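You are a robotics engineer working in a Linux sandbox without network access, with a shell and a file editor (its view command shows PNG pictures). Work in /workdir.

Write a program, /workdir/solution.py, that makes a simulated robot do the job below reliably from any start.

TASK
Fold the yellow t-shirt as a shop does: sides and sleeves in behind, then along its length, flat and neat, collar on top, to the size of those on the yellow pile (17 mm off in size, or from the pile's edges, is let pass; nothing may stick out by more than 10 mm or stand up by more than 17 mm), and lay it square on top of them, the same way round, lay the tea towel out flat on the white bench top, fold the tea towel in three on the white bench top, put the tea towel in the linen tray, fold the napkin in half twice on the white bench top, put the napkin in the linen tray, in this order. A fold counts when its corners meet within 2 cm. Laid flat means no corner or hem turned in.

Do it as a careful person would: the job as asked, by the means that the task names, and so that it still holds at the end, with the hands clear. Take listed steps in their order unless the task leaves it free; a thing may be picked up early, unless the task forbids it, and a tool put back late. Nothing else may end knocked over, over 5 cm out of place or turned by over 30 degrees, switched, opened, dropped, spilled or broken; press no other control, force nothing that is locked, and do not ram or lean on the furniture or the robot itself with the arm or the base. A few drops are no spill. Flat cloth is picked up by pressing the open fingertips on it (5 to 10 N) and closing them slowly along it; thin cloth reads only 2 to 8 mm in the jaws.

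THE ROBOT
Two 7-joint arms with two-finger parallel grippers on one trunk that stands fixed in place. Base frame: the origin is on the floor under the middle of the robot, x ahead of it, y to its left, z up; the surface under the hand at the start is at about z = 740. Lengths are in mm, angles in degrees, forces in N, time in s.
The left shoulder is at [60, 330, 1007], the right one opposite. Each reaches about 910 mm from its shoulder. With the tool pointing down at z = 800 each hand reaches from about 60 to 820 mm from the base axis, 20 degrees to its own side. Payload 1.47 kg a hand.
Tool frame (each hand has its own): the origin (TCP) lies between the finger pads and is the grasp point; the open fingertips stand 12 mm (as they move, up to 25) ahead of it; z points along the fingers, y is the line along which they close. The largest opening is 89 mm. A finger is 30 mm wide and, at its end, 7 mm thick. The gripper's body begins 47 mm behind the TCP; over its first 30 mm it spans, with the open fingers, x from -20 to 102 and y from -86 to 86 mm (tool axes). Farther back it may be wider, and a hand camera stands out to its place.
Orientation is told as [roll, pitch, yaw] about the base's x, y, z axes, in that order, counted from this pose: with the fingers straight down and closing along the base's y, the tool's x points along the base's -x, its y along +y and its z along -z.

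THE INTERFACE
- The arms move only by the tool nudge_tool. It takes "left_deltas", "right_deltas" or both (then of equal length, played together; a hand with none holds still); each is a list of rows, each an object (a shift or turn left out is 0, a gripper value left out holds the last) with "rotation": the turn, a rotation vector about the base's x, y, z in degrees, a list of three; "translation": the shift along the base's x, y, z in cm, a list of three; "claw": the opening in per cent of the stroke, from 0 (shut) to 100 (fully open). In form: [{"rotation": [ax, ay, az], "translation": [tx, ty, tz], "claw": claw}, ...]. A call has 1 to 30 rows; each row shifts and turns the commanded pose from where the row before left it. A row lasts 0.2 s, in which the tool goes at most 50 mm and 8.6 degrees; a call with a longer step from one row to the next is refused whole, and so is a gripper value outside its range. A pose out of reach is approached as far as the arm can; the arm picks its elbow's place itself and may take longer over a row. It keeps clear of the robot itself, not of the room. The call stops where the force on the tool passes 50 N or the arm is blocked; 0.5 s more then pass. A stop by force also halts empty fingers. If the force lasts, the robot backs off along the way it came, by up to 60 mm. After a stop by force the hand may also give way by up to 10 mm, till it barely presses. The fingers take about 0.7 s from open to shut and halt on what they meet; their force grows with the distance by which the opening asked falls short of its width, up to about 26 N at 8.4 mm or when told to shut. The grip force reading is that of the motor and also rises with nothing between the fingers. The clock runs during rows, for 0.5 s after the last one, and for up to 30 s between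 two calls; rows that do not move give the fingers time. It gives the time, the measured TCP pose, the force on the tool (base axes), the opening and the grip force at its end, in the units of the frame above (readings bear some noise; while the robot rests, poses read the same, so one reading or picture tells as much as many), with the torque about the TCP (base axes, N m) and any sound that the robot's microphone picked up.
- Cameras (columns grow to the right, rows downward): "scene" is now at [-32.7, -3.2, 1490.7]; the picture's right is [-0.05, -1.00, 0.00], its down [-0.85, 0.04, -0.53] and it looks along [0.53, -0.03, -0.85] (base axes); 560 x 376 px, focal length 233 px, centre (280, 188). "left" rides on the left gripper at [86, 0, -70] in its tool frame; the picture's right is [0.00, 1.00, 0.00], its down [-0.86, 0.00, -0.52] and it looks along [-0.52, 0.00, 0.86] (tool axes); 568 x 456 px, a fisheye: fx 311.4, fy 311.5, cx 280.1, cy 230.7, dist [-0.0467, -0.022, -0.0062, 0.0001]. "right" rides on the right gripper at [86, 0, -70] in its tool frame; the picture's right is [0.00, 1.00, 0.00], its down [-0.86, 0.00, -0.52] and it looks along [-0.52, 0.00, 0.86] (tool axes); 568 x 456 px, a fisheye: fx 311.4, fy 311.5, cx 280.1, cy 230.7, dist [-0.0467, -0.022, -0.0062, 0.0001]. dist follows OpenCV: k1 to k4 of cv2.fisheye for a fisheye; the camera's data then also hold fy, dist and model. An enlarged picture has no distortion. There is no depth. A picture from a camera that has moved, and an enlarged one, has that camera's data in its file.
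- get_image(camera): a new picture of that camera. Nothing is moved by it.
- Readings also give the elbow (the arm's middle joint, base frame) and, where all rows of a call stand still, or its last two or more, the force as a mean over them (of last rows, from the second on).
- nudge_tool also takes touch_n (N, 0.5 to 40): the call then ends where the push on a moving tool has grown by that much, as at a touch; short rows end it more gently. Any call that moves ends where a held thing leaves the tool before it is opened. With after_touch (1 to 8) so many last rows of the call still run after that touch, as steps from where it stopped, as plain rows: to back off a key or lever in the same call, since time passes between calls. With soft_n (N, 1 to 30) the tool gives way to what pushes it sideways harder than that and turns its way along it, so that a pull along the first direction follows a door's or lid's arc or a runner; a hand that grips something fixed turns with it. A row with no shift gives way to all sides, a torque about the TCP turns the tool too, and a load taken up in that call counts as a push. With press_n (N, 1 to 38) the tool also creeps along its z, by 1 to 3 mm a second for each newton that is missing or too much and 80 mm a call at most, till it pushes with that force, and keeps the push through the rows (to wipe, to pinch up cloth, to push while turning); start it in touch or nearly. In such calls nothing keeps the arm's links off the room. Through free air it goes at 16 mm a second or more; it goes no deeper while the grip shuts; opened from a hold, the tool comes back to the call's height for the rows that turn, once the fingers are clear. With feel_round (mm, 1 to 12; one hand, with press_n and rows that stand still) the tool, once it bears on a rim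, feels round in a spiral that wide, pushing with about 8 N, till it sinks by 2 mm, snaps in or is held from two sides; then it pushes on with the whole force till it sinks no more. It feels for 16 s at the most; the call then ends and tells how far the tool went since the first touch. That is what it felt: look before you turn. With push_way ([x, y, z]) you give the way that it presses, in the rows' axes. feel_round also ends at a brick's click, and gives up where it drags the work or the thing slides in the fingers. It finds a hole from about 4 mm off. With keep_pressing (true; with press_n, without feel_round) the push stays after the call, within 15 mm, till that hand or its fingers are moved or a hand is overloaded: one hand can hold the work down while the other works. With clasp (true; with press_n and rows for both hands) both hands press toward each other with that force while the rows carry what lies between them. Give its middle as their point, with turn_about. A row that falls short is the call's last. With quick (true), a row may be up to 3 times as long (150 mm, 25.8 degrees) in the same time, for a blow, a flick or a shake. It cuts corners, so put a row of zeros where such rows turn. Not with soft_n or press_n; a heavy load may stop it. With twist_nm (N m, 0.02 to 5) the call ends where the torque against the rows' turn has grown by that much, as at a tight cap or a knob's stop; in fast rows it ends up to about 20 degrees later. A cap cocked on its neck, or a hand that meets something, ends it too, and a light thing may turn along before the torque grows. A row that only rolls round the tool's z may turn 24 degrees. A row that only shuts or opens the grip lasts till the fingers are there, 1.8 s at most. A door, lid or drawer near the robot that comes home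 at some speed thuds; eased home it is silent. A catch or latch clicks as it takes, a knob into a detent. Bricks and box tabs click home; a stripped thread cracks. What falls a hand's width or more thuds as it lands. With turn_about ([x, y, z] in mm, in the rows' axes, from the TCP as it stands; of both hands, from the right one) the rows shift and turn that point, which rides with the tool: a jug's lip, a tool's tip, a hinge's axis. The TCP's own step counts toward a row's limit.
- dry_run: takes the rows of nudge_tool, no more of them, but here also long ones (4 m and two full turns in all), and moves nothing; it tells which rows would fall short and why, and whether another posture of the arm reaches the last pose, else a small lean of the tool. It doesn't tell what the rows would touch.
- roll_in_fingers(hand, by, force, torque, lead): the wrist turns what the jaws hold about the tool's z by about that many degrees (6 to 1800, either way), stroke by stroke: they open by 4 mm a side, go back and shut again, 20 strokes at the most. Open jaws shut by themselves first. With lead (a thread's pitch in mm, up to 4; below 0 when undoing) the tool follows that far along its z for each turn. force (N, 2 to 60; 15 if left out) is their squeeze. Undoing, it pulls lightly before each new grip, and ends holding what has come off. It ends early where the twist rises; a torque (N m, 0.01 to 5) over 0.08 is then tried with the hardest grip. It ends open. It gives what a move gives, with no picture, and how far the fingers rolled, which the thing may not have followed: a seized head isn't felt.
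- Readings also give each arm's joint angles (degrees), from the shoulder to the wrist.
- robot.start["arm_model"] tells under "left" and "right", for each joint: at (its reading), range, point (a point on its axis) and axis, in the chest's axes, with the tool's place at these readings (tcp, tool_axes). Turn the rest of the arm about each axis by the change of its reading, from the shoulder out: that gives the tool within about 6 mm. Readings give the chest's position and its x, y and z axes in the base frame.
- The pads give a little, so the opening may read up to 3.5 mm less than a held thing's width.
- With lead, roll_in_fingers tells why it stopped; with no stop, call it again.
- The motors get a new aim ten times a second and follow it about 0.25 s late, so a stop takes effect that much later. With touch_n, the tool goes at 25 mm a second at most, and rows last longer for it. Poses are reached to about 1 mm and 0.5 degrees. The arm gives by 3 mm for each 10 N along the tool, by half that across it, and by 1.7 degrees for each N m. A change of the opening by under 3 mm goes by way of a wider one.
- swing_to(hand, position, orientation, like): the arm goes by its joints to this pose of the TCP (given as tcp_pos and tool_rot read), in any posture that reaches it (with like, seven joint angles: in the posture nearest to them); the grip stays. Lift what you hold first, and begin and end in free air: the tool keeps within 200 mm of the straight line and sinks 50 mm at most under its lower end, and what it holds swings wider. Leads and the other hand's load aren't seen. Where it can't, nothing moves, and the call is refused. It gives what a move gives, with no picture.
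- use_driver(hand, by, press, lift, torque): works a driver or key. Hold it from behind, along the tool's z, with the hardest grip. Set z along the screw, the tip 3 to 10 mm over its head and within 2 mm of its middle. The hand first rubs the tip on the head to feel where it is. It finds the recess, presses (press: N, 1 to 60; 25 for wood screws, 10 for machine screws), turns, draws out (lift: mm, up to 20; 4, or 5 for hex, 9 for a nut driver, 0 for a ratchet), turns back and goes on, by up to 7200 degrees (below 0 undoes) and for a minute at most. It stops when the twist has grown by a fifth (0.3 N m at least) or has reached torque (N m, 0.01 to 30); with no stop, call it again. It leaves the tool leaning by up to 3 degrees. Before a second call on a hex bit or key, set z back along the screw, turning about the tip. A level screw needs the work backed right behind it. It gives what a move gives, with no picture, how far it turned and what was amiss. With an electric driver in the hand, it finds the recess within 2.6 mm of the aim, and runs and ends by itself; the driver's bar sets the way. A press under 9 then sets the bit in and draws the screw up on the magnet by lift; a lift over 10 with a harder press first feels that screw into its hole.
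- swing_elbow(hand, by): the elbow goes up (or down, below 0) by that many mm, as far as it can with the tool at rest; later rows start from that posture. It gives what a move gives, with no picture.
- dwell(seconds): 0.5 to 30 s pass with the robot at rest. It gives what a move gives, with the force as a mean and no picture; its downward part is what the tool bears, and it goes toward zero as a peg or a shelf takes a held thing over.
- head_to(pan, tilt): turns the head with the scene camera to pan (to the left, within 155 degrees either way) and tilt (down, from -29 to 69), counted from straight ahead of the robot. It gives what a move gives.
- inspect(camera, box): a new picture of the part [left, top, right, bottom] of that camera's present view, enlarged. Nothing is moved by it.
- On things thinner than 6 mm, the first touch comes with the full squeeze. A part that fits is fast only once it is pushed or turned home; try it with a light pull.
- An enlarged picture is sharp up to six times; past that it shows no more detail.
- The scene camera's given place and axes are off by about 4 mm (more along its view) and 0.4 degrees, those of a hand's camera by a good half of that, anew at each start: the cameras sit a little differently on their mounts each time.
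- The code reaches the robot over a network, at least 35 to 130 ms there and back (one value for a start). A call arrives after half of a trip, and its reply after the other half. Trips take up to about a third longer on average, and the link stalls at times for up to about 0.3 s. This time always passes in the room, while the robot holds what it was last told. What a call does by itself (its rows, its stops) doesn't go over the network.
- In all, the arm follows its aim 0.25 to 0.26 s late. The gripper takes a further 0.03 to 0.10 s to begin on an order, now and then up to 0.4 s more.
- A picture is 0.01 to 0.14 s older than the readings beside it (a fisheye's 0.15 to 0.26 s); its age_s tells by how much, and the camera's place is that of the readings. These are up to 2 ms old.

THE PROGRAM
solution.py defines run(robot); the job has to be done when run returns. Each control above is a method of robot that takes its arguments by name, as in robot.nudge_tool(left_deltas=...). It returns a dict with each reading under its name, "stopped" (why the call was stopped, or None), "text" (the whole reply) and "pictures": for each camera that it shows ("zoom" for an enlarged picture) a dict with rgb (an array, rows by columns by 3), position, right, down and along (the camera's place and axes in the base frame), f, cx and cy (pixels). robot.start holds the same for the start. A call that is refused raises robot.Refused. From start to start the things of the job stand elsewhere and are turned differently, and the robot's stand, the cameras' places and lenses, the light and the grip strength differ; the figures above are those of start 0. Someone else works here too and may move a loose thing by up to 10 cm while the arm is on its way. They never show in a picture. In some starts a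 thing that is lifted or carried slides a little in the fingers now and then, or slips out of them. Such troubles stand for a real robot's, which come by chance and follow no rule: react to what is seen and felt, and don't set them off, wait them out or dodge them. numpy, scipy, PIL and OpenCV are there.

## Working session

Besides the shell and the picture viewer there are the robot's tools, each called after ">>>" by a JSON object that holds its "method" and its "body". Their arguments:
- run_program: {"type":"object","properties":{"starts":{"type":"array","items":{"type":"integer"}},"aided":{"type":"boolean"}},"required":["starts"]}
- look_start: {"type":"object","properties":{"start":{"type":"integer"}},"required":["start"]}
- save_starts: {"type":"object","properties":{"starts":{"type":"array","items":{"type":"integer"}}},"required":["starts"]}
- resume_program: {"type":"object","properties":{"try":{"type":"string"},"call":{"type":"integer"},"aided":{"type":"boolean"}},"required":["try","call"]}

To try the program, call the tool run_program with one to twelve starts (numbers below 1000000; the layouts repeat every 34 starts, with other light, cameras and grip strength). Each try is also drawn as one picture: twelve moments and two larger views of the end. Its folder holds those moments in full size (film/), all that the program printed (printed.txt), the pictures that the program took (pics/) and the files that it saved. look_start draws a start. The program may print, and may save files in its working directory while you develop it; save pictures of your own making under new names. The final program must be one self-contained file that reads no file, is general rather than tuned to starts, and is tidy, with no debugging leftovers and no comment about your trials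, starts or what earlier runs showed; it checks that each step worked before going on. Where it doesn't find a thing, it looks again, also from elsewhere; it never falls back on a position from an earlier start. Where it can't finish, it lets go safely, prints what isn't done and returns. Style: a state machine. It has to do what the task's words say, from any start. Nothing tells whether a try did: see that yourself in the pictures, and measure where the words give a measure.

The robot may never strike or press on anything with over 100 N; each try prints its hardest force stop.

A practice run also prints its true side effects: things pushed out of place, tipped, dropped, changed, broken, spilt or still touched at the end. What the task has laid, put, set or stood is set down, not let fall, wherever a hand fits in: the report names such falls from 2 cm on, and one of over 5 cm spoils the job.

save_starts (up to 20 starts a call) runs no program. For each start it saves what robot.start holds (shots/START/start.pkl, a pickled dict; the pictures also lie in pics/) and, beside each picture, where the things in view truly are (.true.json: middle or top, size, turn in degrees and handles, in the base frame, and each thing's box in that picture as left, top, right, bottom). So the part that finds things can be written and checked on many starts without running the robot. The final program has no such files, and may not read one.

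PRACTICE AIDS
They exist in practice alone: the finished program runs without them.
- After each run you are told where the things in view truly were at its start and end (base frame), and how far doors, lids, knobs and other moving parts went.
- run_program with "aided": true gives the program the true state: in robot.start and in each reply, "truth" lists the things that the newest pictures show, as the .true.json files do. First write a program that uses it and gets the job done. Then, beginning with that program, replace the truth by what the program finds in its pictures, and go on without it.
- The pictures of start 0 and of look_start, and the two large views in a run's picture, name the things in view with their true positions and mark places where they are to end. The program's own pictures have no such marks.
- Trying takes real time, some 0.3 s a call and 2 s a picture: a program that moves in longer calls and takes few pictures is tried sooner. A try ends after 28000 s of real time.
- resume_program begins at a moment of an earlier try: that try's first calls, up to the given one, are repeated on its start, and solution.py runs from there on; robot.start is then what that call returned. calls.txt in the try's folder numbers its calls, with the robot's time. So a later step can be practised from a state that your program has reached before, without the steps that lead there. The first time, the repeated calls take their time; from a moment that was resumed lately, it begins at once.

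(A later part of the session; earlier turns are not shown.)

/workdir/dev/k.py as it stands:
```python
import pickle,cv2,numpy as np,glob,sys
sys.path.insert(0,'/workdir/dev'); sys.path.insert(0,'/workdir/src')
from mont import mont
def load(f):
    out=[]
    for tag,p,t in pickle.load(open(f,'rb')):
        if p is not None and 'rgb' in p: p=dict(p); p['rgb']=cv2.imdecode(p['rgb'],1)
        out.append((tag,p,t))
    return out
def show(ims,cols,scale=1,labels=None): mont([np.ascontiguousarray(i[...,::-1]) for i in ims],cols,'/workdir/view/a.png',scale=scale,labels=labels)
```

```bash
cd /workdir; cat src/d_shirt.py src/e_linen.py
```

```text
# ---------------------------------------------------------------- the t-shirt

PILE_HEIGHT = 42.0
SIDE_FOLD = 84.0            # from the shirt's centre line to the middle of each side fold
SIDE_TAPER = {1: 2.7, -1: 1.8}      # the folds close in toward the collar, where the sleeves push them out
HEM_SHARE = 0.468           # the share of the shirt's length that goes underneath
FOLD_INSET = 17.0           # from the sides to the hands on the cross fold
FOLD_OPENING = 60.0
FOLD_ROLL = 48.0
FOLD_TOE = 8.0
FOLD_DRAG = 15.0
FOLD_SPEED = 80.0
FOLD_HANG = 195.0           # how far the shirt hangs below the fingertips
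GRIP_BEHIND = 96.0          # from the folded shirt's middle back to the fingertips on the fold
LIFT_SPEED = 150.0
PAT_AHEAD = 72.0

# The ridge's way for each side, as (distance outward, height, roll): up and in, then down and out.
TUCKS = {1: ([(-30, 60), (-140, 180)], [(30, 24, 20), (55, 10, 20)]),
         -1: ([(-25, 60), (-70, 130), (-145, 168)], [(-100, 140), (-45, 83, 15), (-8, 21, 30), (10, 10, 30)])}


def shirt_frame(outline):
    """The box round the unfolded length of the shirt, with its near end on the hem."""
    frame = outline.extent(0)
    right, left = outline.span(frame, 40 - frame.long / 2, 200 - frame.long / 2)
    frame = outline.edge(Box(frame.at(0, (right + left) / 2), 0, frame.long, left - right))
    right, left = outline.span(frame, 40 - frame.long / 2, 200 - frame.long / 2)
    long = outline.extent(frame.direction).long
    return Box(frame.at((long - frame.long) / 2, (right + left) / 2), frame.direction, long, left - right)


def tuck_side(arms, frame, side, guard):
    """Folds the side and sleeve beyond the fold line in behind the shirt."""
    middle = frame.at(210 - frame.long / 2, side * SIDE_FOLD)
    outward = frame.direction + (90 - SIDE_TAPER[side]) * side
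    near, far = ("right", "left") if middle[1] - 65 * side > 0 else ("left", "right")
    ridge = Ridge(arms, **{near: (175 * side, -90 * side, 0), far: (-175 * side, -90 * side, 0)})
    held = ridge.pinch(middle, outward, 32, thickness=4, clear=6, guard=guard)
    if held:
        up, down = TUCKS[side]
        ridge.sweep(middle, outward, up, speed=150)
        ridge.sweep(middle, outward, down, speed=120)
        ahead, height, roll = down[-1]
        ridge.release(middle + unit(outward) * ahead, outward, height - 6, roll, opening=31)
    else:
        ridge.abandon(middle, outward, 4)
    arms.stow((near, far) if side * SIDE[near] < 0 else (far, near))


def narrowed_frame(outline):
    """The box of the shirt with both sides folded in."""
    box = outline.sides(outline.box())
    whole = outline.extent(box.direction)
    return Box(box.at(box.local(whole.middle)[0]), box.direction, whole.long, box.wide)


def find_pile(eyes, shirt, guess=None):
    """The box of the pile's top, directed toward the collar."""
    if guess is None:
        eyes.arms.stow()
        places = [outline.middle for outline in eyes.take().outlines("yellow", PILE_HEIGHT - 15)
                  if length(outline.middle - shirt.middle) > 200] + [np.array([720.0, -330.0])]
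    else:
        places = [guess.middle]
    for xy in places:
        for _ in range(3):
            picture = eyes.from_above("right", xy, PILE_HEIGHT, 300)
            picture.hide(shirt.grown(4))
            outline = choose(picture.outlines("yellow", PILE_HEIGHT - 10), xy)
            if outline is None:
                break
            if length(outline.middle - xy) < 25:
                red = choose(picture.outlines("red", PILE_HEIGHT, 120), outline.middle)
                box = outline.box(0 if red is None else bearing(red.middle - outline.middle) - 135)
                if 190 < box.long < 250 and 155 < box.wide < 210:
                    return Box(box.middle, nearest(box.direction), box.long, box.wide)
            xy = outline.middle
    raise Failed("the pile is not in sight")


def room(box, obstacles):
    """The least gap between a box and some points."""
    return float((np.abs(box.local(obstacles)) - [box.long / 2, box.wide / 2]).max(1).min())


def room_along(route, obstacles):
    return min(room(start.toward(stop, share), obstacles)
               for start, stop in zip(route, route[1:]) for share in np.linspace(0, 1, 12))


def route_out(pile, obstacles):
    """Boxes that lead the pile, clear of other things, to where both hands can lay the shirt on it."""
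    def strain(box):
        axes = orient(box.direction + 90, -FOLD_TOE, -FOLD_ROLL)
        tips = np.r_[box.at(box.long / 2 + FOLD_DRAG, 70), BENCH_Z + PILE_HEIGHT + FOLD_HANG + 35]
        return max(0.0, wrist_distance("left", tips - axes[:, 2] * tip_ahead(0), axes) - WRIST_REACH)

    ends = [pile.moved((x, y), direction) for x in range(540, 780, 15) for y in range(-380, 0, 8) for direction in range(-12, 9, 4)]
    gaps = [room(end, obstacles) for end in ends]
    costs = [strain(end) + 1.5 * max(0.0, 38 - gap) + length(end.middle - pile.middle) / 12 + max(0.0, 620 - end.middle[0]) / 8
             + abs(end.direction - pile.direction) / 3 if gap > 16 else np.inf for end, gap in zip(ends, gaps)]
    for index in np.argsort(costs)[:min(400, np.isfinite(costs).sum())]:
        end, least = ends[index], min(room(pile, obstacles), gaps[index], 32) - 3
        for out, back in ((0, 0), (0, 50), (20, 50), (0, 100), (30, 100), (30, 150), (30, 200)):
            route = [pile, pile.moved(pile.middle + [out, 0]), end.moved(end.at(back)), end]
            if room_along(route, obstacles) >= least:
                return route
    raise Failed("there is no free way to bring the pile within reach")


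def route_home(pile, home, obstacles):
    """Boxes that lead the pile forward, to the right and forward again, back to its place."""
    least = min(room(pile, obstacles), room(home, obstacles), 28) - 3
    turn, options = home.direction - pile.direction, []
    for first in range(0, 240, 15):
        for last in range(-30, 240, 15):
            start, stop = pile.at(first), home.at(-last)
            across = length(stop - start)
            total = max(first + across + max(last, 0), 6 * abs(turn), 1.0)
            route = [pile, pile.moved(start, pile.direction + turn * first / total),
                     pile.moved(stop, pile.direction + turn * (first + across) / total), home]
            slant = abs(nearest(bearing(stop - start) + 90 - (route[1].direction + route[2].direction) / 2, 0, 180))
            cost = (slant * min(1.0, across / 40) + max(0.0, start[0] - 720, stop[0] - 720) / 4 + max(0, -last)
                    + 4 * (first > 0) + 4 * (last > 0))
            options.append((cost, route if last > 0 else route[:3]))
    options.sort(key=lambda option: option[0])
    return next((route for _, route in options if room_along(route, obstacles) >= least), options[0][1])


def draw_pile(arms, route):
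    """Slides the bare pile along a route by pressing on its top."""
    rub(arms, "right", [(box.at(-20), box.direction) for box in route], PILE_HEIGHT, 9.0)


def push_pile(arms, start, stop):
    """Pushes the pile from one box to another with the open fingertips, low down on the side that trails."""
    ahead, left = start.toward(stop, 0.5).local(stop.middle)
    if ahead > abs(left):
        spot, away, heading, tilt = np.array([-start.long / 2 - 8, -start.long / 2 * left / ahead]), np.array([-1, 0]), 0, 35
    else:
        side = -np.sign(left)
        spot, away = np.array([-start.wide / 2 * ahead / abs(left), side * (start.wide / 2 + 18)]), np.array([0, side])
        heading, tilt = 90 * side, 0
    spot = np.where(away == 0, np.clip(spot, -35, 35), spot)

    def at(share, gap, height):
        box = start.toward(stop, share)
        return {"right": (*pose("right", box.at(*spot + away * gap), height, box.direction + heading, tilt, 0, STROKE), STROKE)}

    arms.swing("right", at(0, 35, 130)["right"])
    arms.move([at(0, 35, 90)], rest=1)
    if arms.move([at(0, 35, 4)], touch_n=6) is None:
        arms.move([at(share, 0, 4) for share in np.linspace(0, 1, 6)], speed=60, turn=15)
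        arms.move([at(1, 25, 4)])
    arms.shift(["right"], (0, 0, 120))


def fold_onto_pile(arms, frame, pile, guard):
    """Folds the narrowed shirt across and lays it on the pile; tells whether it was held all the way."""
    middle, toward_hem = frame.at((HEM_SHARE - 0.5) * frame.long), frame.direction + 180
    grip = max(frame.wide / 2 - FOLD_INSET, 66.0)
    ridge = Ridge(arms, left=(-grip, -90, 0), right=(grip, 90, 0))
    if not ridge.pinch(middle, toward_hem, FOLD_OPENING, thickness=8, clear=14, guard=guard):
        ridge.abandon(middle, toward_hem, 8)
        return False
    ridge = Ridge(arms, left=(-grip, -90, -FOLD_TOE), right=(grip, 90, -FOLD_TOE))
    ridge.sweep(middle, toward_hem, [(-25, 60, 10), (-90, 150, 25), (-150, 240, 40), (-160, 275, FOLD_ROLL)], speed=LIFT_SPEED)
    end, forward = pile.at(-GRIP_BEHIND), pile.direction + 180
    ridge.lay(end, forward, FOLD_HANG, PILE_HEIGHT + 8, FOLD_ROLL, floor=PILE_HEIGHT, drag=FOLD_DRAG, speed=FOLD_SPEED)
    held = ridge.held()
    ridge.release(end, forward, PILE_HEIGHT - 4, FOLD_ROLL, opening=30, ahead=35)
    return held


def pat_fold(arms, pile):
    """Presses the cross fold flat."""
    ridge = Ridge(arms, left=(-62, -90, -5), right=(62, 90, -5))
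    for hand, goal in ridge.poses(pile.at(-85), pile.direction + 180, PILE_HEIGHT + 110).items():
        arms.swing(hand, goal)
    arms.move([{hand: (*goal, 30) for hand, goal in ridge.poses(pile.at(-85), pile.direction + 180, PILE_HEIGHT + 35, 0, 30).items()}])
    arms.shift(HANDS, (0, 0, -33), touch_n=5)
    arms.shift(HANDS, (0, 0, 70), (0, 70, 90))


def pat_shoulders(arms, pile):
    """Pats the shoulders in flush with the pile's sides, with the backs of the shut fingers."""
    def at(gap, height):
        return {hand: (*pose(hand, pile.at(PAT_AHEAD, SIDE[hand] * (pile.wide / 2 + 11 + gap)), height, pile.direction, 15), 0)
                for hand in HANDS}

    for hand, goal in at(60, 130).items():
        arms.swing(hand, goal)
    arms.move([at(55, 100), at(55, 25)])
    arms.move([at(0, 25)], speed=50, rest=1)
    arms.move([at(25, PILE_HEIGHT + 8), at(70, 130)], speed=120)


def find_stack(eyes, guess):
    """The box of the pile with the shirt on it."""
    picture = eyes.from_above("right", guess.middle, PILE_HEIGHT, 320)
    outline = choose(picture.outlines("yellow", PILE_HEIGHT + 20), guess.middle)
    if outline is None:
        raise Failed("the pile is not in sight")
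    return outline.box(guess.direction)


def next_leg(pile, home, obstacles):
    """The box to which the pile is pushed next on its way home."""
    goals = [home.moved(home.middle + [ahead, 0]) for ahead in (0, 8, 16, 24)]
    goal = next((goal for goal in goals if room(goal, obstacles) > 30), goals[-1])
    return next((box for box in route_home(pile, goal, obstacles) if length(box.middle - pile.middle) > 14), None)


# ---------------------------------------------------------------- the tea towel

TOWEL_LONG, TOWEL_WIDE = 435.0, 290.0
CORNER_IN = 18.0
APEX_IN, APEX_OPENING = 14.0, 50.0
SPREAD_ROLL, SPREAD_HEIGHT, SPREAD_OPENING = -12.0, 22.0, 40.0
THIRD_AT = 298.0            # from the towel's near end to the ridge that is laid on that end
THIRD_INSET = 22.0
THIRD_OPENING = 60.0
THIRD_APEX, THIRD_SLOPE = 90.0, 0.95        # the ridge comes down on a slope, which leaves no slack in the layers
THIRD_SHORT, THIRD_ROLL = 16.0, 26.0
EDGE_IN, EDGE_OPENING, EDGE_DROP, EDGE_FORCE = 14.0, 68.0, 3.5, 6.5
TRAY_RIM = 30.0


def towel_lane(napkin, tray, pile):
    """The y along which the towel is laid out, clear of the other things."""
    return max(min(max(60.0, napkin.extreme(90)[1] + 265), tray.corners()[:, 1].min() - 215), pile.corners()[:, 1].max() + 195)


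def pull_apart(arms, heap, lane):
    """Stretches the towel between two opposite corners and lays it down as a triangle.

    The right hand keeps its corner.
    """
    near, far = heap.extreme(-135) + unit(42) * CORNER_IN, heap.extreme(60) - unit(45) * 41
    if not (pinch(arms, {"right": (near, -45, 0)}, 56) and pinch(arms, {"left": (far, -45, 0)}, 60, clear=14)):
        raise Failed("a corner of the tea towel was not caught")
    arms.move([{"right": pose("right", near + [17, -62], 135, -45), "left": pose("left", far + [10, -48], 135, -45)}])
    ridge, middle = Ridge(arms, left=(195, 0, 0), right=(-195, 0, 0)), np.array([450.0, lane + 15])
    ridge.carry([(middle, 0, 315)])
    ridge.tauten(middle, 0, 315, 70, 2.0)
    ridge.sweep(middle, 0, [(170, 285), (90, 195), (-60, 45), (-110, 5)], speed=150)
    if not ridge.held():
        raise Failed("the tea towel has slipped")
    arms.open(["left"], 45)
    arms.shift(["left"], (0, 0, 130))
    arms.stow(["left"])


def hang_and_lay(arms, triangle, start):
    """Takes the corner next to the held one, lets the towel hang from both and lays it out from the start on."""
    held, apex = arms.tip("right")[:2], triangle.extreme(-20)
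    direction = bearing(apex - held) - 90
    spot = apex + unit(direction - 135) * APEX_IN
    if not (0.7 < length(spot - held) / TOWEL_WIDE < 1.05 and pinch(arms, {"left": (spot, direction - 45, 0)}, APEX_OPENING)):
        raise Failed("the tea towel's second corner was not caught")
    half, middle = min(length(spot - held), TOWEL_WIDE - 40) / 2, (spot + held) / 2
    ridge = Ridge(arms, left=(half, -45, 0), right=(-half, 45, 0))
    ridge.carry([(middle, direction, 120), ((middle + start) / 2 + [40, 0], direction / 2, 330), (start, 0, TOWEL_LONG + 50)])
    ridge.tauten(start, 0, TOWEL_LONG + 50, 30, 1.5)
    end = TOWEL_LONG + 45
    ridge.sweep(start, 0, [(70, TOWEL_LONG - 25), (110, TOWEL_LONG - 45), (end - 220, 230), (end - 70, 70, SPREAD_ROLL / 2),
                           (end, SPREAD_HEIGHT, SPREAD_ROLL)], speed=160)
    arms.open(HANDS, SPREAD_OPENING)
    arms.shift(HANDS, (0, 0, 20), (0, 15, 100), speed=130)


def flat_box(outline, long, wide):
    """The box of a cloth of that size that lies flat, or None."""
    box = outline.sides(outline.box())
    fits = box.measures((long - 20, long + 20), (wide - 20, wide + 20))
    return box if fits and outline.outside(box.corners()).max() < 20 else None


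def fold_in_three(arms, box, guard):
    """Pinches up the line at two thirds and lays it on the near end, so that the thirds lie in a Z."""
    toward, end = box.direction + 180, box.at(THIRD_SHORT - box.long / 2)
    middle, grip = box.at(THIRD_AT - box.long / 2), box.wide / 2 - THIRD_INSET
    ridge = Ridge(arms, left=(-grip, -90, 0), right=(grip, 90, 0))
    held = ridge.pinch(middle, toward, THIRD_OPENING, help_up=25, guard=guard)
    if held:
        descent = THIRD_SLOPE * (THIRD_APEX - 6)
        ridge.sweep(end, toward, [(35 - THIRD_AT, 50), (-descent - 75, 0.75 * THIRD_APEX), (-descent, THIRD_APEX, THIRD_ROLL / 2),
                                  (0, 6, THIRD_ROLL)], speed=130)
        ridge.release(end, toward, 5, THIRD_ROLL)
    else:
        ridge.abandon(middle, toward, 4)
    withdraw(arms, apart=0)


def find_tray(eyes, guess=None, colours="wood"):
    """The box of the tray's rim, directed across it and away from the left shoulder, or as the guess is."""
    if guess is None:
        eyes.arms.stow()
        places = [outline.middle for outline in eyes.take().outlines("wood", TRAY_RIM) if outline.middle[1] > 200][:2]
    else:
        places = [guess.middle]
    for xy in places + [np.array([700.0, 540.0]), np.array([700.0, 200.0])]:
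        for _ in range(3):
            outline = choose(eyes.from_above("left", xy, TRAY_RIM, 400).outlines(colours, TRAY_RIM - 1), xy)
            if outline is None:
                break
            box = outline.box()
            box = box if box.long < box.wide else box.turned(1)
            if length(box.middle - xy) < 40 and 170 < box.long < 250 and 300 < box.wide < 400:
                near = bearing(box.middle - SHOULDER["left"][:2]) if guess is None else guess.direction
                return box.moved(box.middle, nearest(box.direction, near, 180))
            xy = box.middle
    raise Failed("the linen tray is not in sight")


def tray_route(home, parked):
    """Boxes that lead the tray away from the walls, turn it and bring it across the bench."""
    pivot = np.array([parked.middle[0], np.clip(home.middle[1] - 60, parked.middle[1] + 330, parked.middle[1] + 420)])
    turns = np.linspace(home.direction, parked.direction, math.ceil(abs(home.direction - parked.direction) / 12) + 1)
    return [home] + [home.moved(pivot, direction) for direction in turns] + [parked]


def slide_tray(arms, route):
    """Takes the tray by its near side and slides it along a route."""
    home = max(route, key=lambda box: box.middle[1])
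    aside = np.clip(home.local(SHOULDER["left"][:2])[1] / 4, -110, 110) * (length(home.at(-home.long / 2) - SHOULDER["left"][:2]) > 660)
    turn = 90 if home.direction < 15 else -90

    def at(box, height):
        return {"left": pose("left", box.at(3 - box.long / 2, aside), height, box.direction + turn)}

    arms.swing("left", at(route[0], 110)["left"])
    arms.move([{"left": (*at(route[0], TRAY_RIM + 14)["left"], 26)}], rest=3)
    if arms.move([at(route[0], 13)], touch_n=5) is None:
        arms.play({"left": [{"claw": 0}]})
        if arms.opening("left") > 2:
            arms.move([at(box, 13) for box in route[1:]], speed=110, turn=25, rest=1)
        arms.open(["left"], 22)
    arms.shift(["left"], (0, 0, 100))


def carry_towel(arms, box, tray, guard):
    """Takes the folded towel by its far fold, which holds all layers, and lays it in the tray."""
    spot, hang = box.at(box.long / 2 - EDGE_IN), box.long - EDGE_IN - EDGE_OPENING / 2
    grip = box.wide / 2 - THIRD_INSET - 3
    ridge = Ridge(arms, left=(grip, 90, 0), right=(-grip, -90, 0))
    if ridge.pinch(spot, box.direction, EDGE_OPENING, thickness=2, clear=10, force=EDGE_FORCE, pace=4.5, drop=EDGE_DROP,
                   enough=3.0, guard=guard):
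        end = tray.at(hang + 20 - box.long / 2)
        ridge.sweep(spot, box.direction, [(-10, 50), (-40, hang + 45)], speed=130)
        ridge.lay(end, tray.direction, hang, 11, 0, floor=10, drag=20, speed=100)
        ridge.release(end, tray.direction, 10, 0, ahead=25)
    else:
        ridge.abandon(spot, box.direction, 5)
    withdraw(arms)
```

```bash
cd /workdir; cat keep/src_r35/f_napkin.py | head -75; diff keep/src_r35/c_cloth.py src/c_cloth.py; grep -n "def fetch_napkin" -A28 keep/src_r35/g_job.py; cat dev/post.sh; nproc
```

```text
# ---------------------------------------------------------------- the napkin

NAPKIN_SIZE = 270.0
SLIDE_AHEAD = 80.0
HALF_INSET = 22.0
HALF_OPENING, HALF_FORCE, HALF_PACE = 78.0, 8.0, 11.0
HALF_ROLL, HALF_DRAG = 48.0, 35.0
BRINK_Y = -595.0            # here the robot's plate leaves the bench's front edge free
OVERHANG = 23.0
TIP_GAP = 1.0               # between the fingertips and the front edge
TAKE_ROLL = 70.0
RUB_FORCE, RUB_AT = 3.0, 25.0
QUARTER_AT = 45.0           # from the open side to the hand
QUARTER_APEX, QUARTER_ROLL, QUARTER_SHORT = 95.0, 35.0, 6.0
CREASE_ROLL, CREASE_DRAG, CREASE_ASIDE = 40.0, 55.0, 30.0


def folding_place(front, pile):
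    """Where both hands can stand on the napkin, clear of the pile."""
    x, rim = front + NAPKIN_SIZE / 2 + 12, pile.rim()
    near = rim[rim[:, 0] < x + NAPKIN_SIZE / 2 + 100]
    return Box((x, max([-270.0, *near[:, 1] + 110])), 0, NAPKIN_SIZE, NAPKIN_SIZE)


def slide_napkin(arms, box, place):
    route = [box, place.moved((place.middle[0], min(box.middle[1] + 50, place.middle[1]))), place]
    rub(arms, "right", [(step.at(0, SLIDE_AHEAD), step.direction) for step in route], 0, 2.0, heading=-90)


def fold_in_half(arms, box, guard):
    """Lifts the napkin by its middle line and lays it down double, with the crease on the left."""
    grip, direction, hang = box.long / 2 - HALF_INSET, box.direction + 90, (box.wide - HALF_OPENING) / 2 + 6
    ridge = Ridge(arms, left=(grip, -90, 0), right=(-grip, -90, 0))
    if ridge.pinch(box.middle, direction, HALF_OPENING, force=HALF_FORCE, pace=HALF_PACE, help_up=45, guard=guard):
        end = box.middle + [0, 70]
        ridge.sweep(box.middle, direction, [(0, 50), (-20, hang + 45)], speed=130)
        ridge.lay(end, 90, hang, 4, HALF_ROLL, drag=HALF_DRAG)
        ridge.release(end, 90, 3, HALF_ROLL)
    else:
        ridge.abandon(box.middle, direction, 4)
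    withdraw(arms, apart=0)


def find_folded(eyes, xy, height, front=None):
    """The box of the folded napkin; given the front edge, only of its part on the bench."""
    picture = eyes.from_above("right", xy, height, 300)
    if front is not None:
        picture.hide(Box((front - 97, xy[1]), 0, 200, 500))
    outline = choose(picture.outlines("pink", height, 2500), xy) or eyes.find("napkin", "pink", height)
    return outline.sides(outline.box())


def slide_to_brink(arms, box, end):
    """Slides the folded napkin to that box, with the hand going a little farther as the cloth lags."""
    end = end.moved(end.at(-3 * np.sign(box.middle[0] - end.middle[0])))
    if box.long > 1.5 * box.wide:
        route = [box, end.moved((box.middle[0], BRINK_Y + 80)), end] if box.middle[1] > BRINK_Y + 100 else [box, end]
        rub(arms, "right", [(step.at(-10, RUB_AT - box.wide / 2), step.direction) for step in route], 2, RUB_FORCE, heading=-90)
    else:
        rub(arms, "right", [(step.at(OVERHANG + 30 - box.long / 2), step.direction) for step in (box, end)], 12, RUB_FORCE,
            heading=0, opening=box.wide - 45)


def take_overhang(arms, box, front, left, height):
    """Takes the end that sticks out between level jaws; gives the fingertips' place."""
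    end = box.at(-box.long / 2, left)
    spot = end + unit(box.direction) * (front - TIP_GAP - end[0])
    axes = orient(box.direction - 90, 0, TAKE_ROLL)

    def at(back, up):
        return {"right": (np.r_[spot - unit(box.direction) * back, BENCH_Z + height + up] - axes[:, 2] * tip_ahead(10), axes, 48)}

    arms.swing("right", at(55, 120)["right"])
    arms.move([at(55, 0)], rest=1)
    arms.move([at(8, 0)], speed=100)
3c3,4
< def pinch(arms, grips, opening, thickness=1.0, clear=3.0, force=6.5, pace=9.0, drop=0.0, help_up=0.0, enough=HELD, guard=None):
---
> def pinch(arms, grips, opening, thickness=1.0, clear=3.0, force=6.5, pace=9.0, drop=0.0, help_up=0.0, enough=HELD, guard=None,
>           respread=False, creep=0.0):
11a13
>         xy = xy + unit(heading) * creep * (hand == "left") * (1 - width / opening)
30c32
<     for tries_left in (2, 1, 0):
---
>     for tries_left in range(5 if respread else 2, -1, -1):
32c34
<         if arms.play({hand: [STILL] * (6 + int(clear // 3)) + closing(hand, opening) for hand in grips}, press_n=force):
---
>         if arms.press({hand: [STILL] * (6 + int(clear // 3)) + closing(hand, opening) for hand in grips}, force):
34,35c36,37
<             arms.play({hand: [STILL] * 4 + closing(hand, wide) for hand in grips}, press_n=force)
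<         arms.play({hand: [STILL, {"claw": 0}, STILL] for hand in grips}, press_n=2.5)
---
>             arms.press({hand: [STILL] * 4 + closing(hand, wide) for hand in grips}, force)
>         arms.press({hand: [STILL, {"claw": 0}, STILL] for hand in grips}, 2.5)
39a42,47
>         if respread:
>             widths = np.linspace(5, opening, 10)
>             rows = [{"claw": claw(after), "translation": [0, 0, (tip_ahead(after) - tip_ahead(before)) / 10]}
>                     for before, after in zip(widths, widths[1:])]
>             arms.press({hand: [STILL] * 2 + rows + [STILL] for hand in grips}, 5.0)
>             continue
62c70
<         arms.play({hand: [STILL] * 5}, press_n=force, push_way=[0, 0, -1])
---
>         arms.press({hand: [STILL] * 5}, force)
220:    def fetch_napkin(self):
221-        place = folding_place(self.front, self.pile)
222-        for slides_left in (2, 1, 0):
223-            outline = self.eyes.find("napkin", "pink")
224-            self.napkin = outline.sides(outline.box())
225-            if self.napkin.near(place, 30, 10):
226-                return
227-            if slides_left:
228-                slide_napkin(self.arms, self.napkin, place)
229-        raise Failed("the napkin has not followed the hand")
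230-
231-    def halve_napkin(self):
232-        fold_in_half(self.arms, self.napkin, self.guard("napkin", "pink", self.napkin))
233-        self.napkin = find_folded(self.eyes, self.napkin.middle + [0, 20], 2)
234-        if not self.napkin.measures((235, 295), (70, 160)):
235-            raise Failed("the napkin does not lie folded in half")
236-
237-    def bring_to_brink(self, height):
238-        """Slides the folded napkin till its near end sticks out over the bench's front edge."""
239-        long = self.napkin.long
240-        place = self.napkin.moved((self.front - OVERHANG + long / 2, BRINK_Y), 0)
241-        for _ in range(3):
242-            if not self.napkin.near(place, 4, 4):
243-                slide_to_brink(self.arms, self.napkin, place)
244-            seen = find_folded(self.eyes, place.middle, height, self.front)
245-            self.napkin = Box(seen.at((seen.long - long) / 2), seen.direction, long, seen.wide)
246-            if self.napkin.near(place, 40, 9) and abs(self.napkin.middle[0] - place.middle[0]) < 9:
247-                return
248-        raise Failed("the napkin does not stick out over the bench's edge")
#!/bin/bash
# post.sh N : keep the pickles of run N and print its logs
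cd /workdir; date; n=$(printf %03d $1); mkdir -p keep/r$1
for d in $(ls -d runs/${n}_start* | sort -t t -k3 -n); do s=${d##*start}; cp $d/keep.pkl keep/r$1/$s.pkl 2>/dev/null; cat $d/log.txt | sed -e 's/array//g' -e 's/np.float64//g' -e 's/\.0\b//g' -e 's/, /,/g' | awk '/^  pinch/{printf " p(%s %s)",$3,$4; next}{printf "\n%s",$0}' | cut -c1-330; done
2
```

```bash
cd /workdir; ls dev; grep -l -i "bias\|asym" dev/*.py; grep -n "carry\|EDGE" dev/e1[0-7].py | head -20; cat dev/w.py
```

```text
e1.py
e10.py
e11.py
e12.py
e13.py
e14.py
e15.py
e16.py
e17.py
e18.py
e2.py
e3.py
e4.py
e5.py
e6.py
e7.py
e8.py
e9.py
hook.py
j.py
k.py
kin.py
lay.py
lib0.py
lib1.py
lib2.py
lib3.py
log.sh
mk.sh
mock.py
mont.py
n1.py
names.py
nb.py
old_d_shirt_tow.py
post.sh
s1.py
s2.py
s3.py
s4.py
s5.py
t1.py
t10.py
t11.py
t12.py
t13.py
t14.py
t2.py
t3.py
t4.py
t5.py
t6.py
t7.py
t8.py
t9.py
tab.py
truth34.pkl
v.py
var.py
vw.py
w.py
z1.py
dev/e14.py
dev/e11.py:26:    # carry
dev/e16.py:19:    ok=carry_napkin(arms,b,front,Box((front+170,-300),0,210,350),0); log(' carry',ok)
import sys; sys.path.insert(0,'/workdir/dev')
from k import *
# usage: w.py dir cols scale tags [starts]
d,cols,scale,tags=sys.argv[1],int(sys.argv[2]),float(sys.argv[3]),sys.argv[4].split(',')
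import os,re
fs=sorted(glob.glob(f'/workdir/keep/{d}/*.pkl'),key=lambda f:int(os.path.basename(f)[:-4]))
if len(sys.argv)>5: fs=[f'/workdir/keep/{d}/{s}.pkl' for s in sys.argv[5:]]
ims=[];labs=[]
for f in fs:
    K=load(f)
    for t in tags:
        m=[(tag,p) for tag,p,_ in K if p is not None and re.fullmatch(t,tag)]
        if m:
            im=m[-1][1]['rgb']; h,w=im.shape[:2]; s=min(480/w,400/h); im=cv2.resize(im,None,fx=s,fy=s,interpolation=cv2.INTER_AREA)
            c=np.zeros((400,480,3),np.uint8); c[:im.shape[0],:im.shape[1]]=im[:400,:480]
        else: c=np.zeros((400,480,3),np.uint8)
        ims.append(c); labs.append(os.path.basename(f)[:-4]+' '+(m[-1][0] if m else t))
show(ims,cols,scale,labs)
```

```bash
cd /workdir; sed -n 20,45p dev/e11.py | cut -c1-220; ls keep; cat runs/035_start*/log.txt 2>/dev/null | grep "fold_t\|stow_t\|^L " | cut -c1-170
```

```text
arch as seed (e14).
        phi=a+180; g=Ridge(b,{'left':(V.get('off',0),90,V['tilt2'])})
    g.pinch(m,phi,V['op2'],thick=2,clear=8,force=V.get('f',7)); d=dirv(phi)
    g.path([(m,phi,60),(m-d*60,phi,150)],speed=130); print(g.widths()); corners(b,'napkin','hang2')
    g.path([(m-d*20,phi,112),(m+d*40,phi,50,r/2),(m+d*85,phi,4,r)],speed=120)
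    g.release(m+d*85,phi,3,r); stow(b,list(g.hands)); lookat(b,*(m+d*20),130,150)
    c=corners(b,'napkin','fold2'); print('   spread',max(np.linalg.norm(p-q) for p in c for q in c).round(),b.truth('napkin')[0]['corners'])
    # carry
    K=np.array(b.truth('napkin')[0]['corners'])[:,:2]; mc=K.mean(0); edge=mc+d*(np.sort((K-mc)@d)[2:].mean())
    g=Ridge(b,{'left':(0,90,V['tilt3'])}); m=edge-d*V['in3']
    g.pinch(m,phi,V['op3'],thick=3,clear=14)
    g.path([(m,phi,60),(m-d*40,phi,170)],speed=130); print(g.widths()); b.pic('right'); corners(b,'napkin','hang3')
    q=np.array([470.,0]); g.path([(q-d*70,phi,150),(q-d*20,phi,112),(q+d*40,phi,50,r/2),(q+d*85,phi,4,r)],speed=120)
    g.release(q+d*85,phi,3,r); stow(b,['left']); lookat(b,*(q+d*20),130,150)
    c=corners(b,'napkin','carried'); print('   spread',max(np.linalg.norm(p-q) for p in c for q in c).round(),b.truth('napkin')[0]['corners'])
def run(robot):
    b=Bot(robot); L=layout(robot)
    A=dict(inset=32,tilt=25,op=46,roll=35,two=0,tilt2=25,op2=50,tilt3=0,in3=14,op3=44)
    V=dict(A,**{0:{},2:dict(op=36,op2=40,in3=32,tilt3=25),7:dict(op=56,op2=64,tilt3=25),9:dict(tilt=15,tilt2=15,in3=4),
       10:dict(tilt=35,tilt2=35,in3=64,tilt3=25),12:dict(inset=22,two=45,tilt2=15),18:dict(inset=45,two=45,tilt2=22,roll=20),
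       23:dict(op=56,inset=22,two=50,tilt2=15,op2=60,in3=32,tilt3=25),28:dict(f=4,two=40,tilt2=18,in3=64,tilt3=25),29:dict(f=10,tilt2=0,op2=60),
       31:dict(op=36,tilt=35,two=45,tilt2=18,op2=40,in3=4),32:dict(op=64,inset=40,off=12,roll=45)}.get(L,{}))
    print('layout',L,V)
    try: begin(b); napkin(b,V)
    except Exception as e: print('EXC',repr(e)[:300])
014_start62
014_start63
017_start12
017_start28
017_start7
r18
r19
r21
r23
r24
r25
r26
r28
r29
r30
r31
r32
r33
r34
r35
r36
r37
r38
r39
s20
src_r29
src_r31
src_r33
src_r35
L 9 
  fold_t [179/893] (433,115) -3.4deg 147x297 [[-72, -142], [-69, 152], [77, 142], [71, -143]] top 16
  stow_t [246/1074] (671,90) 0.8deg 210x348 [[-141, -83], [-47, 165], [86, 138], [73, -139]] top 47
L 21 
  SHORT [161/898] fold_towel far as the arm can: row 1 (row 1: joint 1, 5 at its end (1 is at the shoulder); short by 11.0 mm and 1.0 degrees) right_tcp_pos: [338.0, -32.
  fold_t [170/909] (441,84) -6.2deg 144x302 [[-69, -145], [-66, 146], [42, 153], [73, -133]] top 21
  stow_t [232/1071] (676,59) 0.6deg 209x347 [[-85, -142], [-63, 154], [58, 155], [94, -126]] top 30
L 11 third_apex=108 third_slope=0.8 edge_in=20 edge_op=78 crease_drag=75
  fold_t [166/913] (433,66) 1.5deg 155x296 [[-44, -145], [-54, 147], [69, 141], [70, -146]] top 19
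  stow_t [231/1095] (667,60) 0.5deg 209x348 [[-66, -145], [-57, 152], [97, 140], [87, -140]] top 29
L 8 third_apex=108 crease_roll=25
  fold_t [173/948] (445,66) 4.0deg 153x297 [[-61, -143], [-36, 147], [53, 149], [64, -137]] top 28
  stow_t [244/1141] (680,59) 0.2deg 209x351 [[-266, -136], [-261, 156], [78, 149], [75, -133]] top 35
  stow_t [248/1147] (680,59) 0.2deg 209x351 [[-266, -136], [-261, 156], [78, 149], [75, -133]] top 35
L 18 
  fold_t [176/848] (456,69) -4.1deg 145x301 [[-69, -150], [-71, 142], [40, 155], [66, -127]] top 20
  stow_t [245/1050] (684,61) 0.7deg 208x346 [[-68, -154], [-65, 144], [58, 156], [72, -126]] top 25
L 18 
  fold_t [172/868] (450,67) -1.6deg 146x297 [[-73, -139], [-67, 149], [72, 141], [66, -139]] top 19
  stow_t [240/1060] (674,61) 0.2deg 209x346 [[-50, -155], [-57, 140], [80, 141], [84, -137]] top 32
L 8 third_apex=108 crease_roll=25
  fold_t [158/829] (449,58) -1.1deg 143x292 [[-49, -148], [-54, 145], [65, 143], [68, -146]] top 27
  stow_t [228/999] (666,60) 0.2deg 210x349 [[-28, -149], [-39, 145], [84, 144], [83, -140]] top 35
L 7 
  fold_t [189/950] (450,68) -1.0deg 147x298 [[-73, -141], [-68, 151], [73, 144], [74, -145]] top 10
  stow_t [259/1140] (672,63) 0.6deg 210x349 [[-73, -147], [-68, 146], [78, 141], [73, -147]] top 27
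L 18 
  fold_t [168/898] (439,57) 0.9deg 146x296 [[-71, -138], [-64, 148], [72, 145], [76, -146]] top 10
  stow_t [238/1117] (666,58) -0.1deg 210x350 [[-54, -152], [-62, 141], [84, 143], [87, -149]] top 22
L 18 
  fold_t [171/860] (434,92) -2.5deg 145x296 [[-69, -140], [-66, 152], [79, 142], [69, -143]] top 12
  stow_t [240/1047] (673,64) 0.5deg 207x345 [[-73, -146], [-74, 150], [97, 138], [90, -148]] top 26
L 33 
  fold_t [170/876] (454,71) -0.3deg 147x296 [[-69, -141], [-66, 152], [75, 143], [69, -140]] top 13
  stow_t [243/1074] (742,62) 0.7deg 209x348 [[-40, -150], [-68, 145], [80, 142], [94, -143]] top 26
L 18 
  fold_t [174/904] (451,57) -2.6deg 144x298 [[-71, -144], [-71, 147], [35, 153], [67, -128]] top 20
  stow_t [243/1100] (673,64) 0.4deg 210x347 [[-61, -151], [-67, 142], [57, 150], [78, -129]] top 26
```

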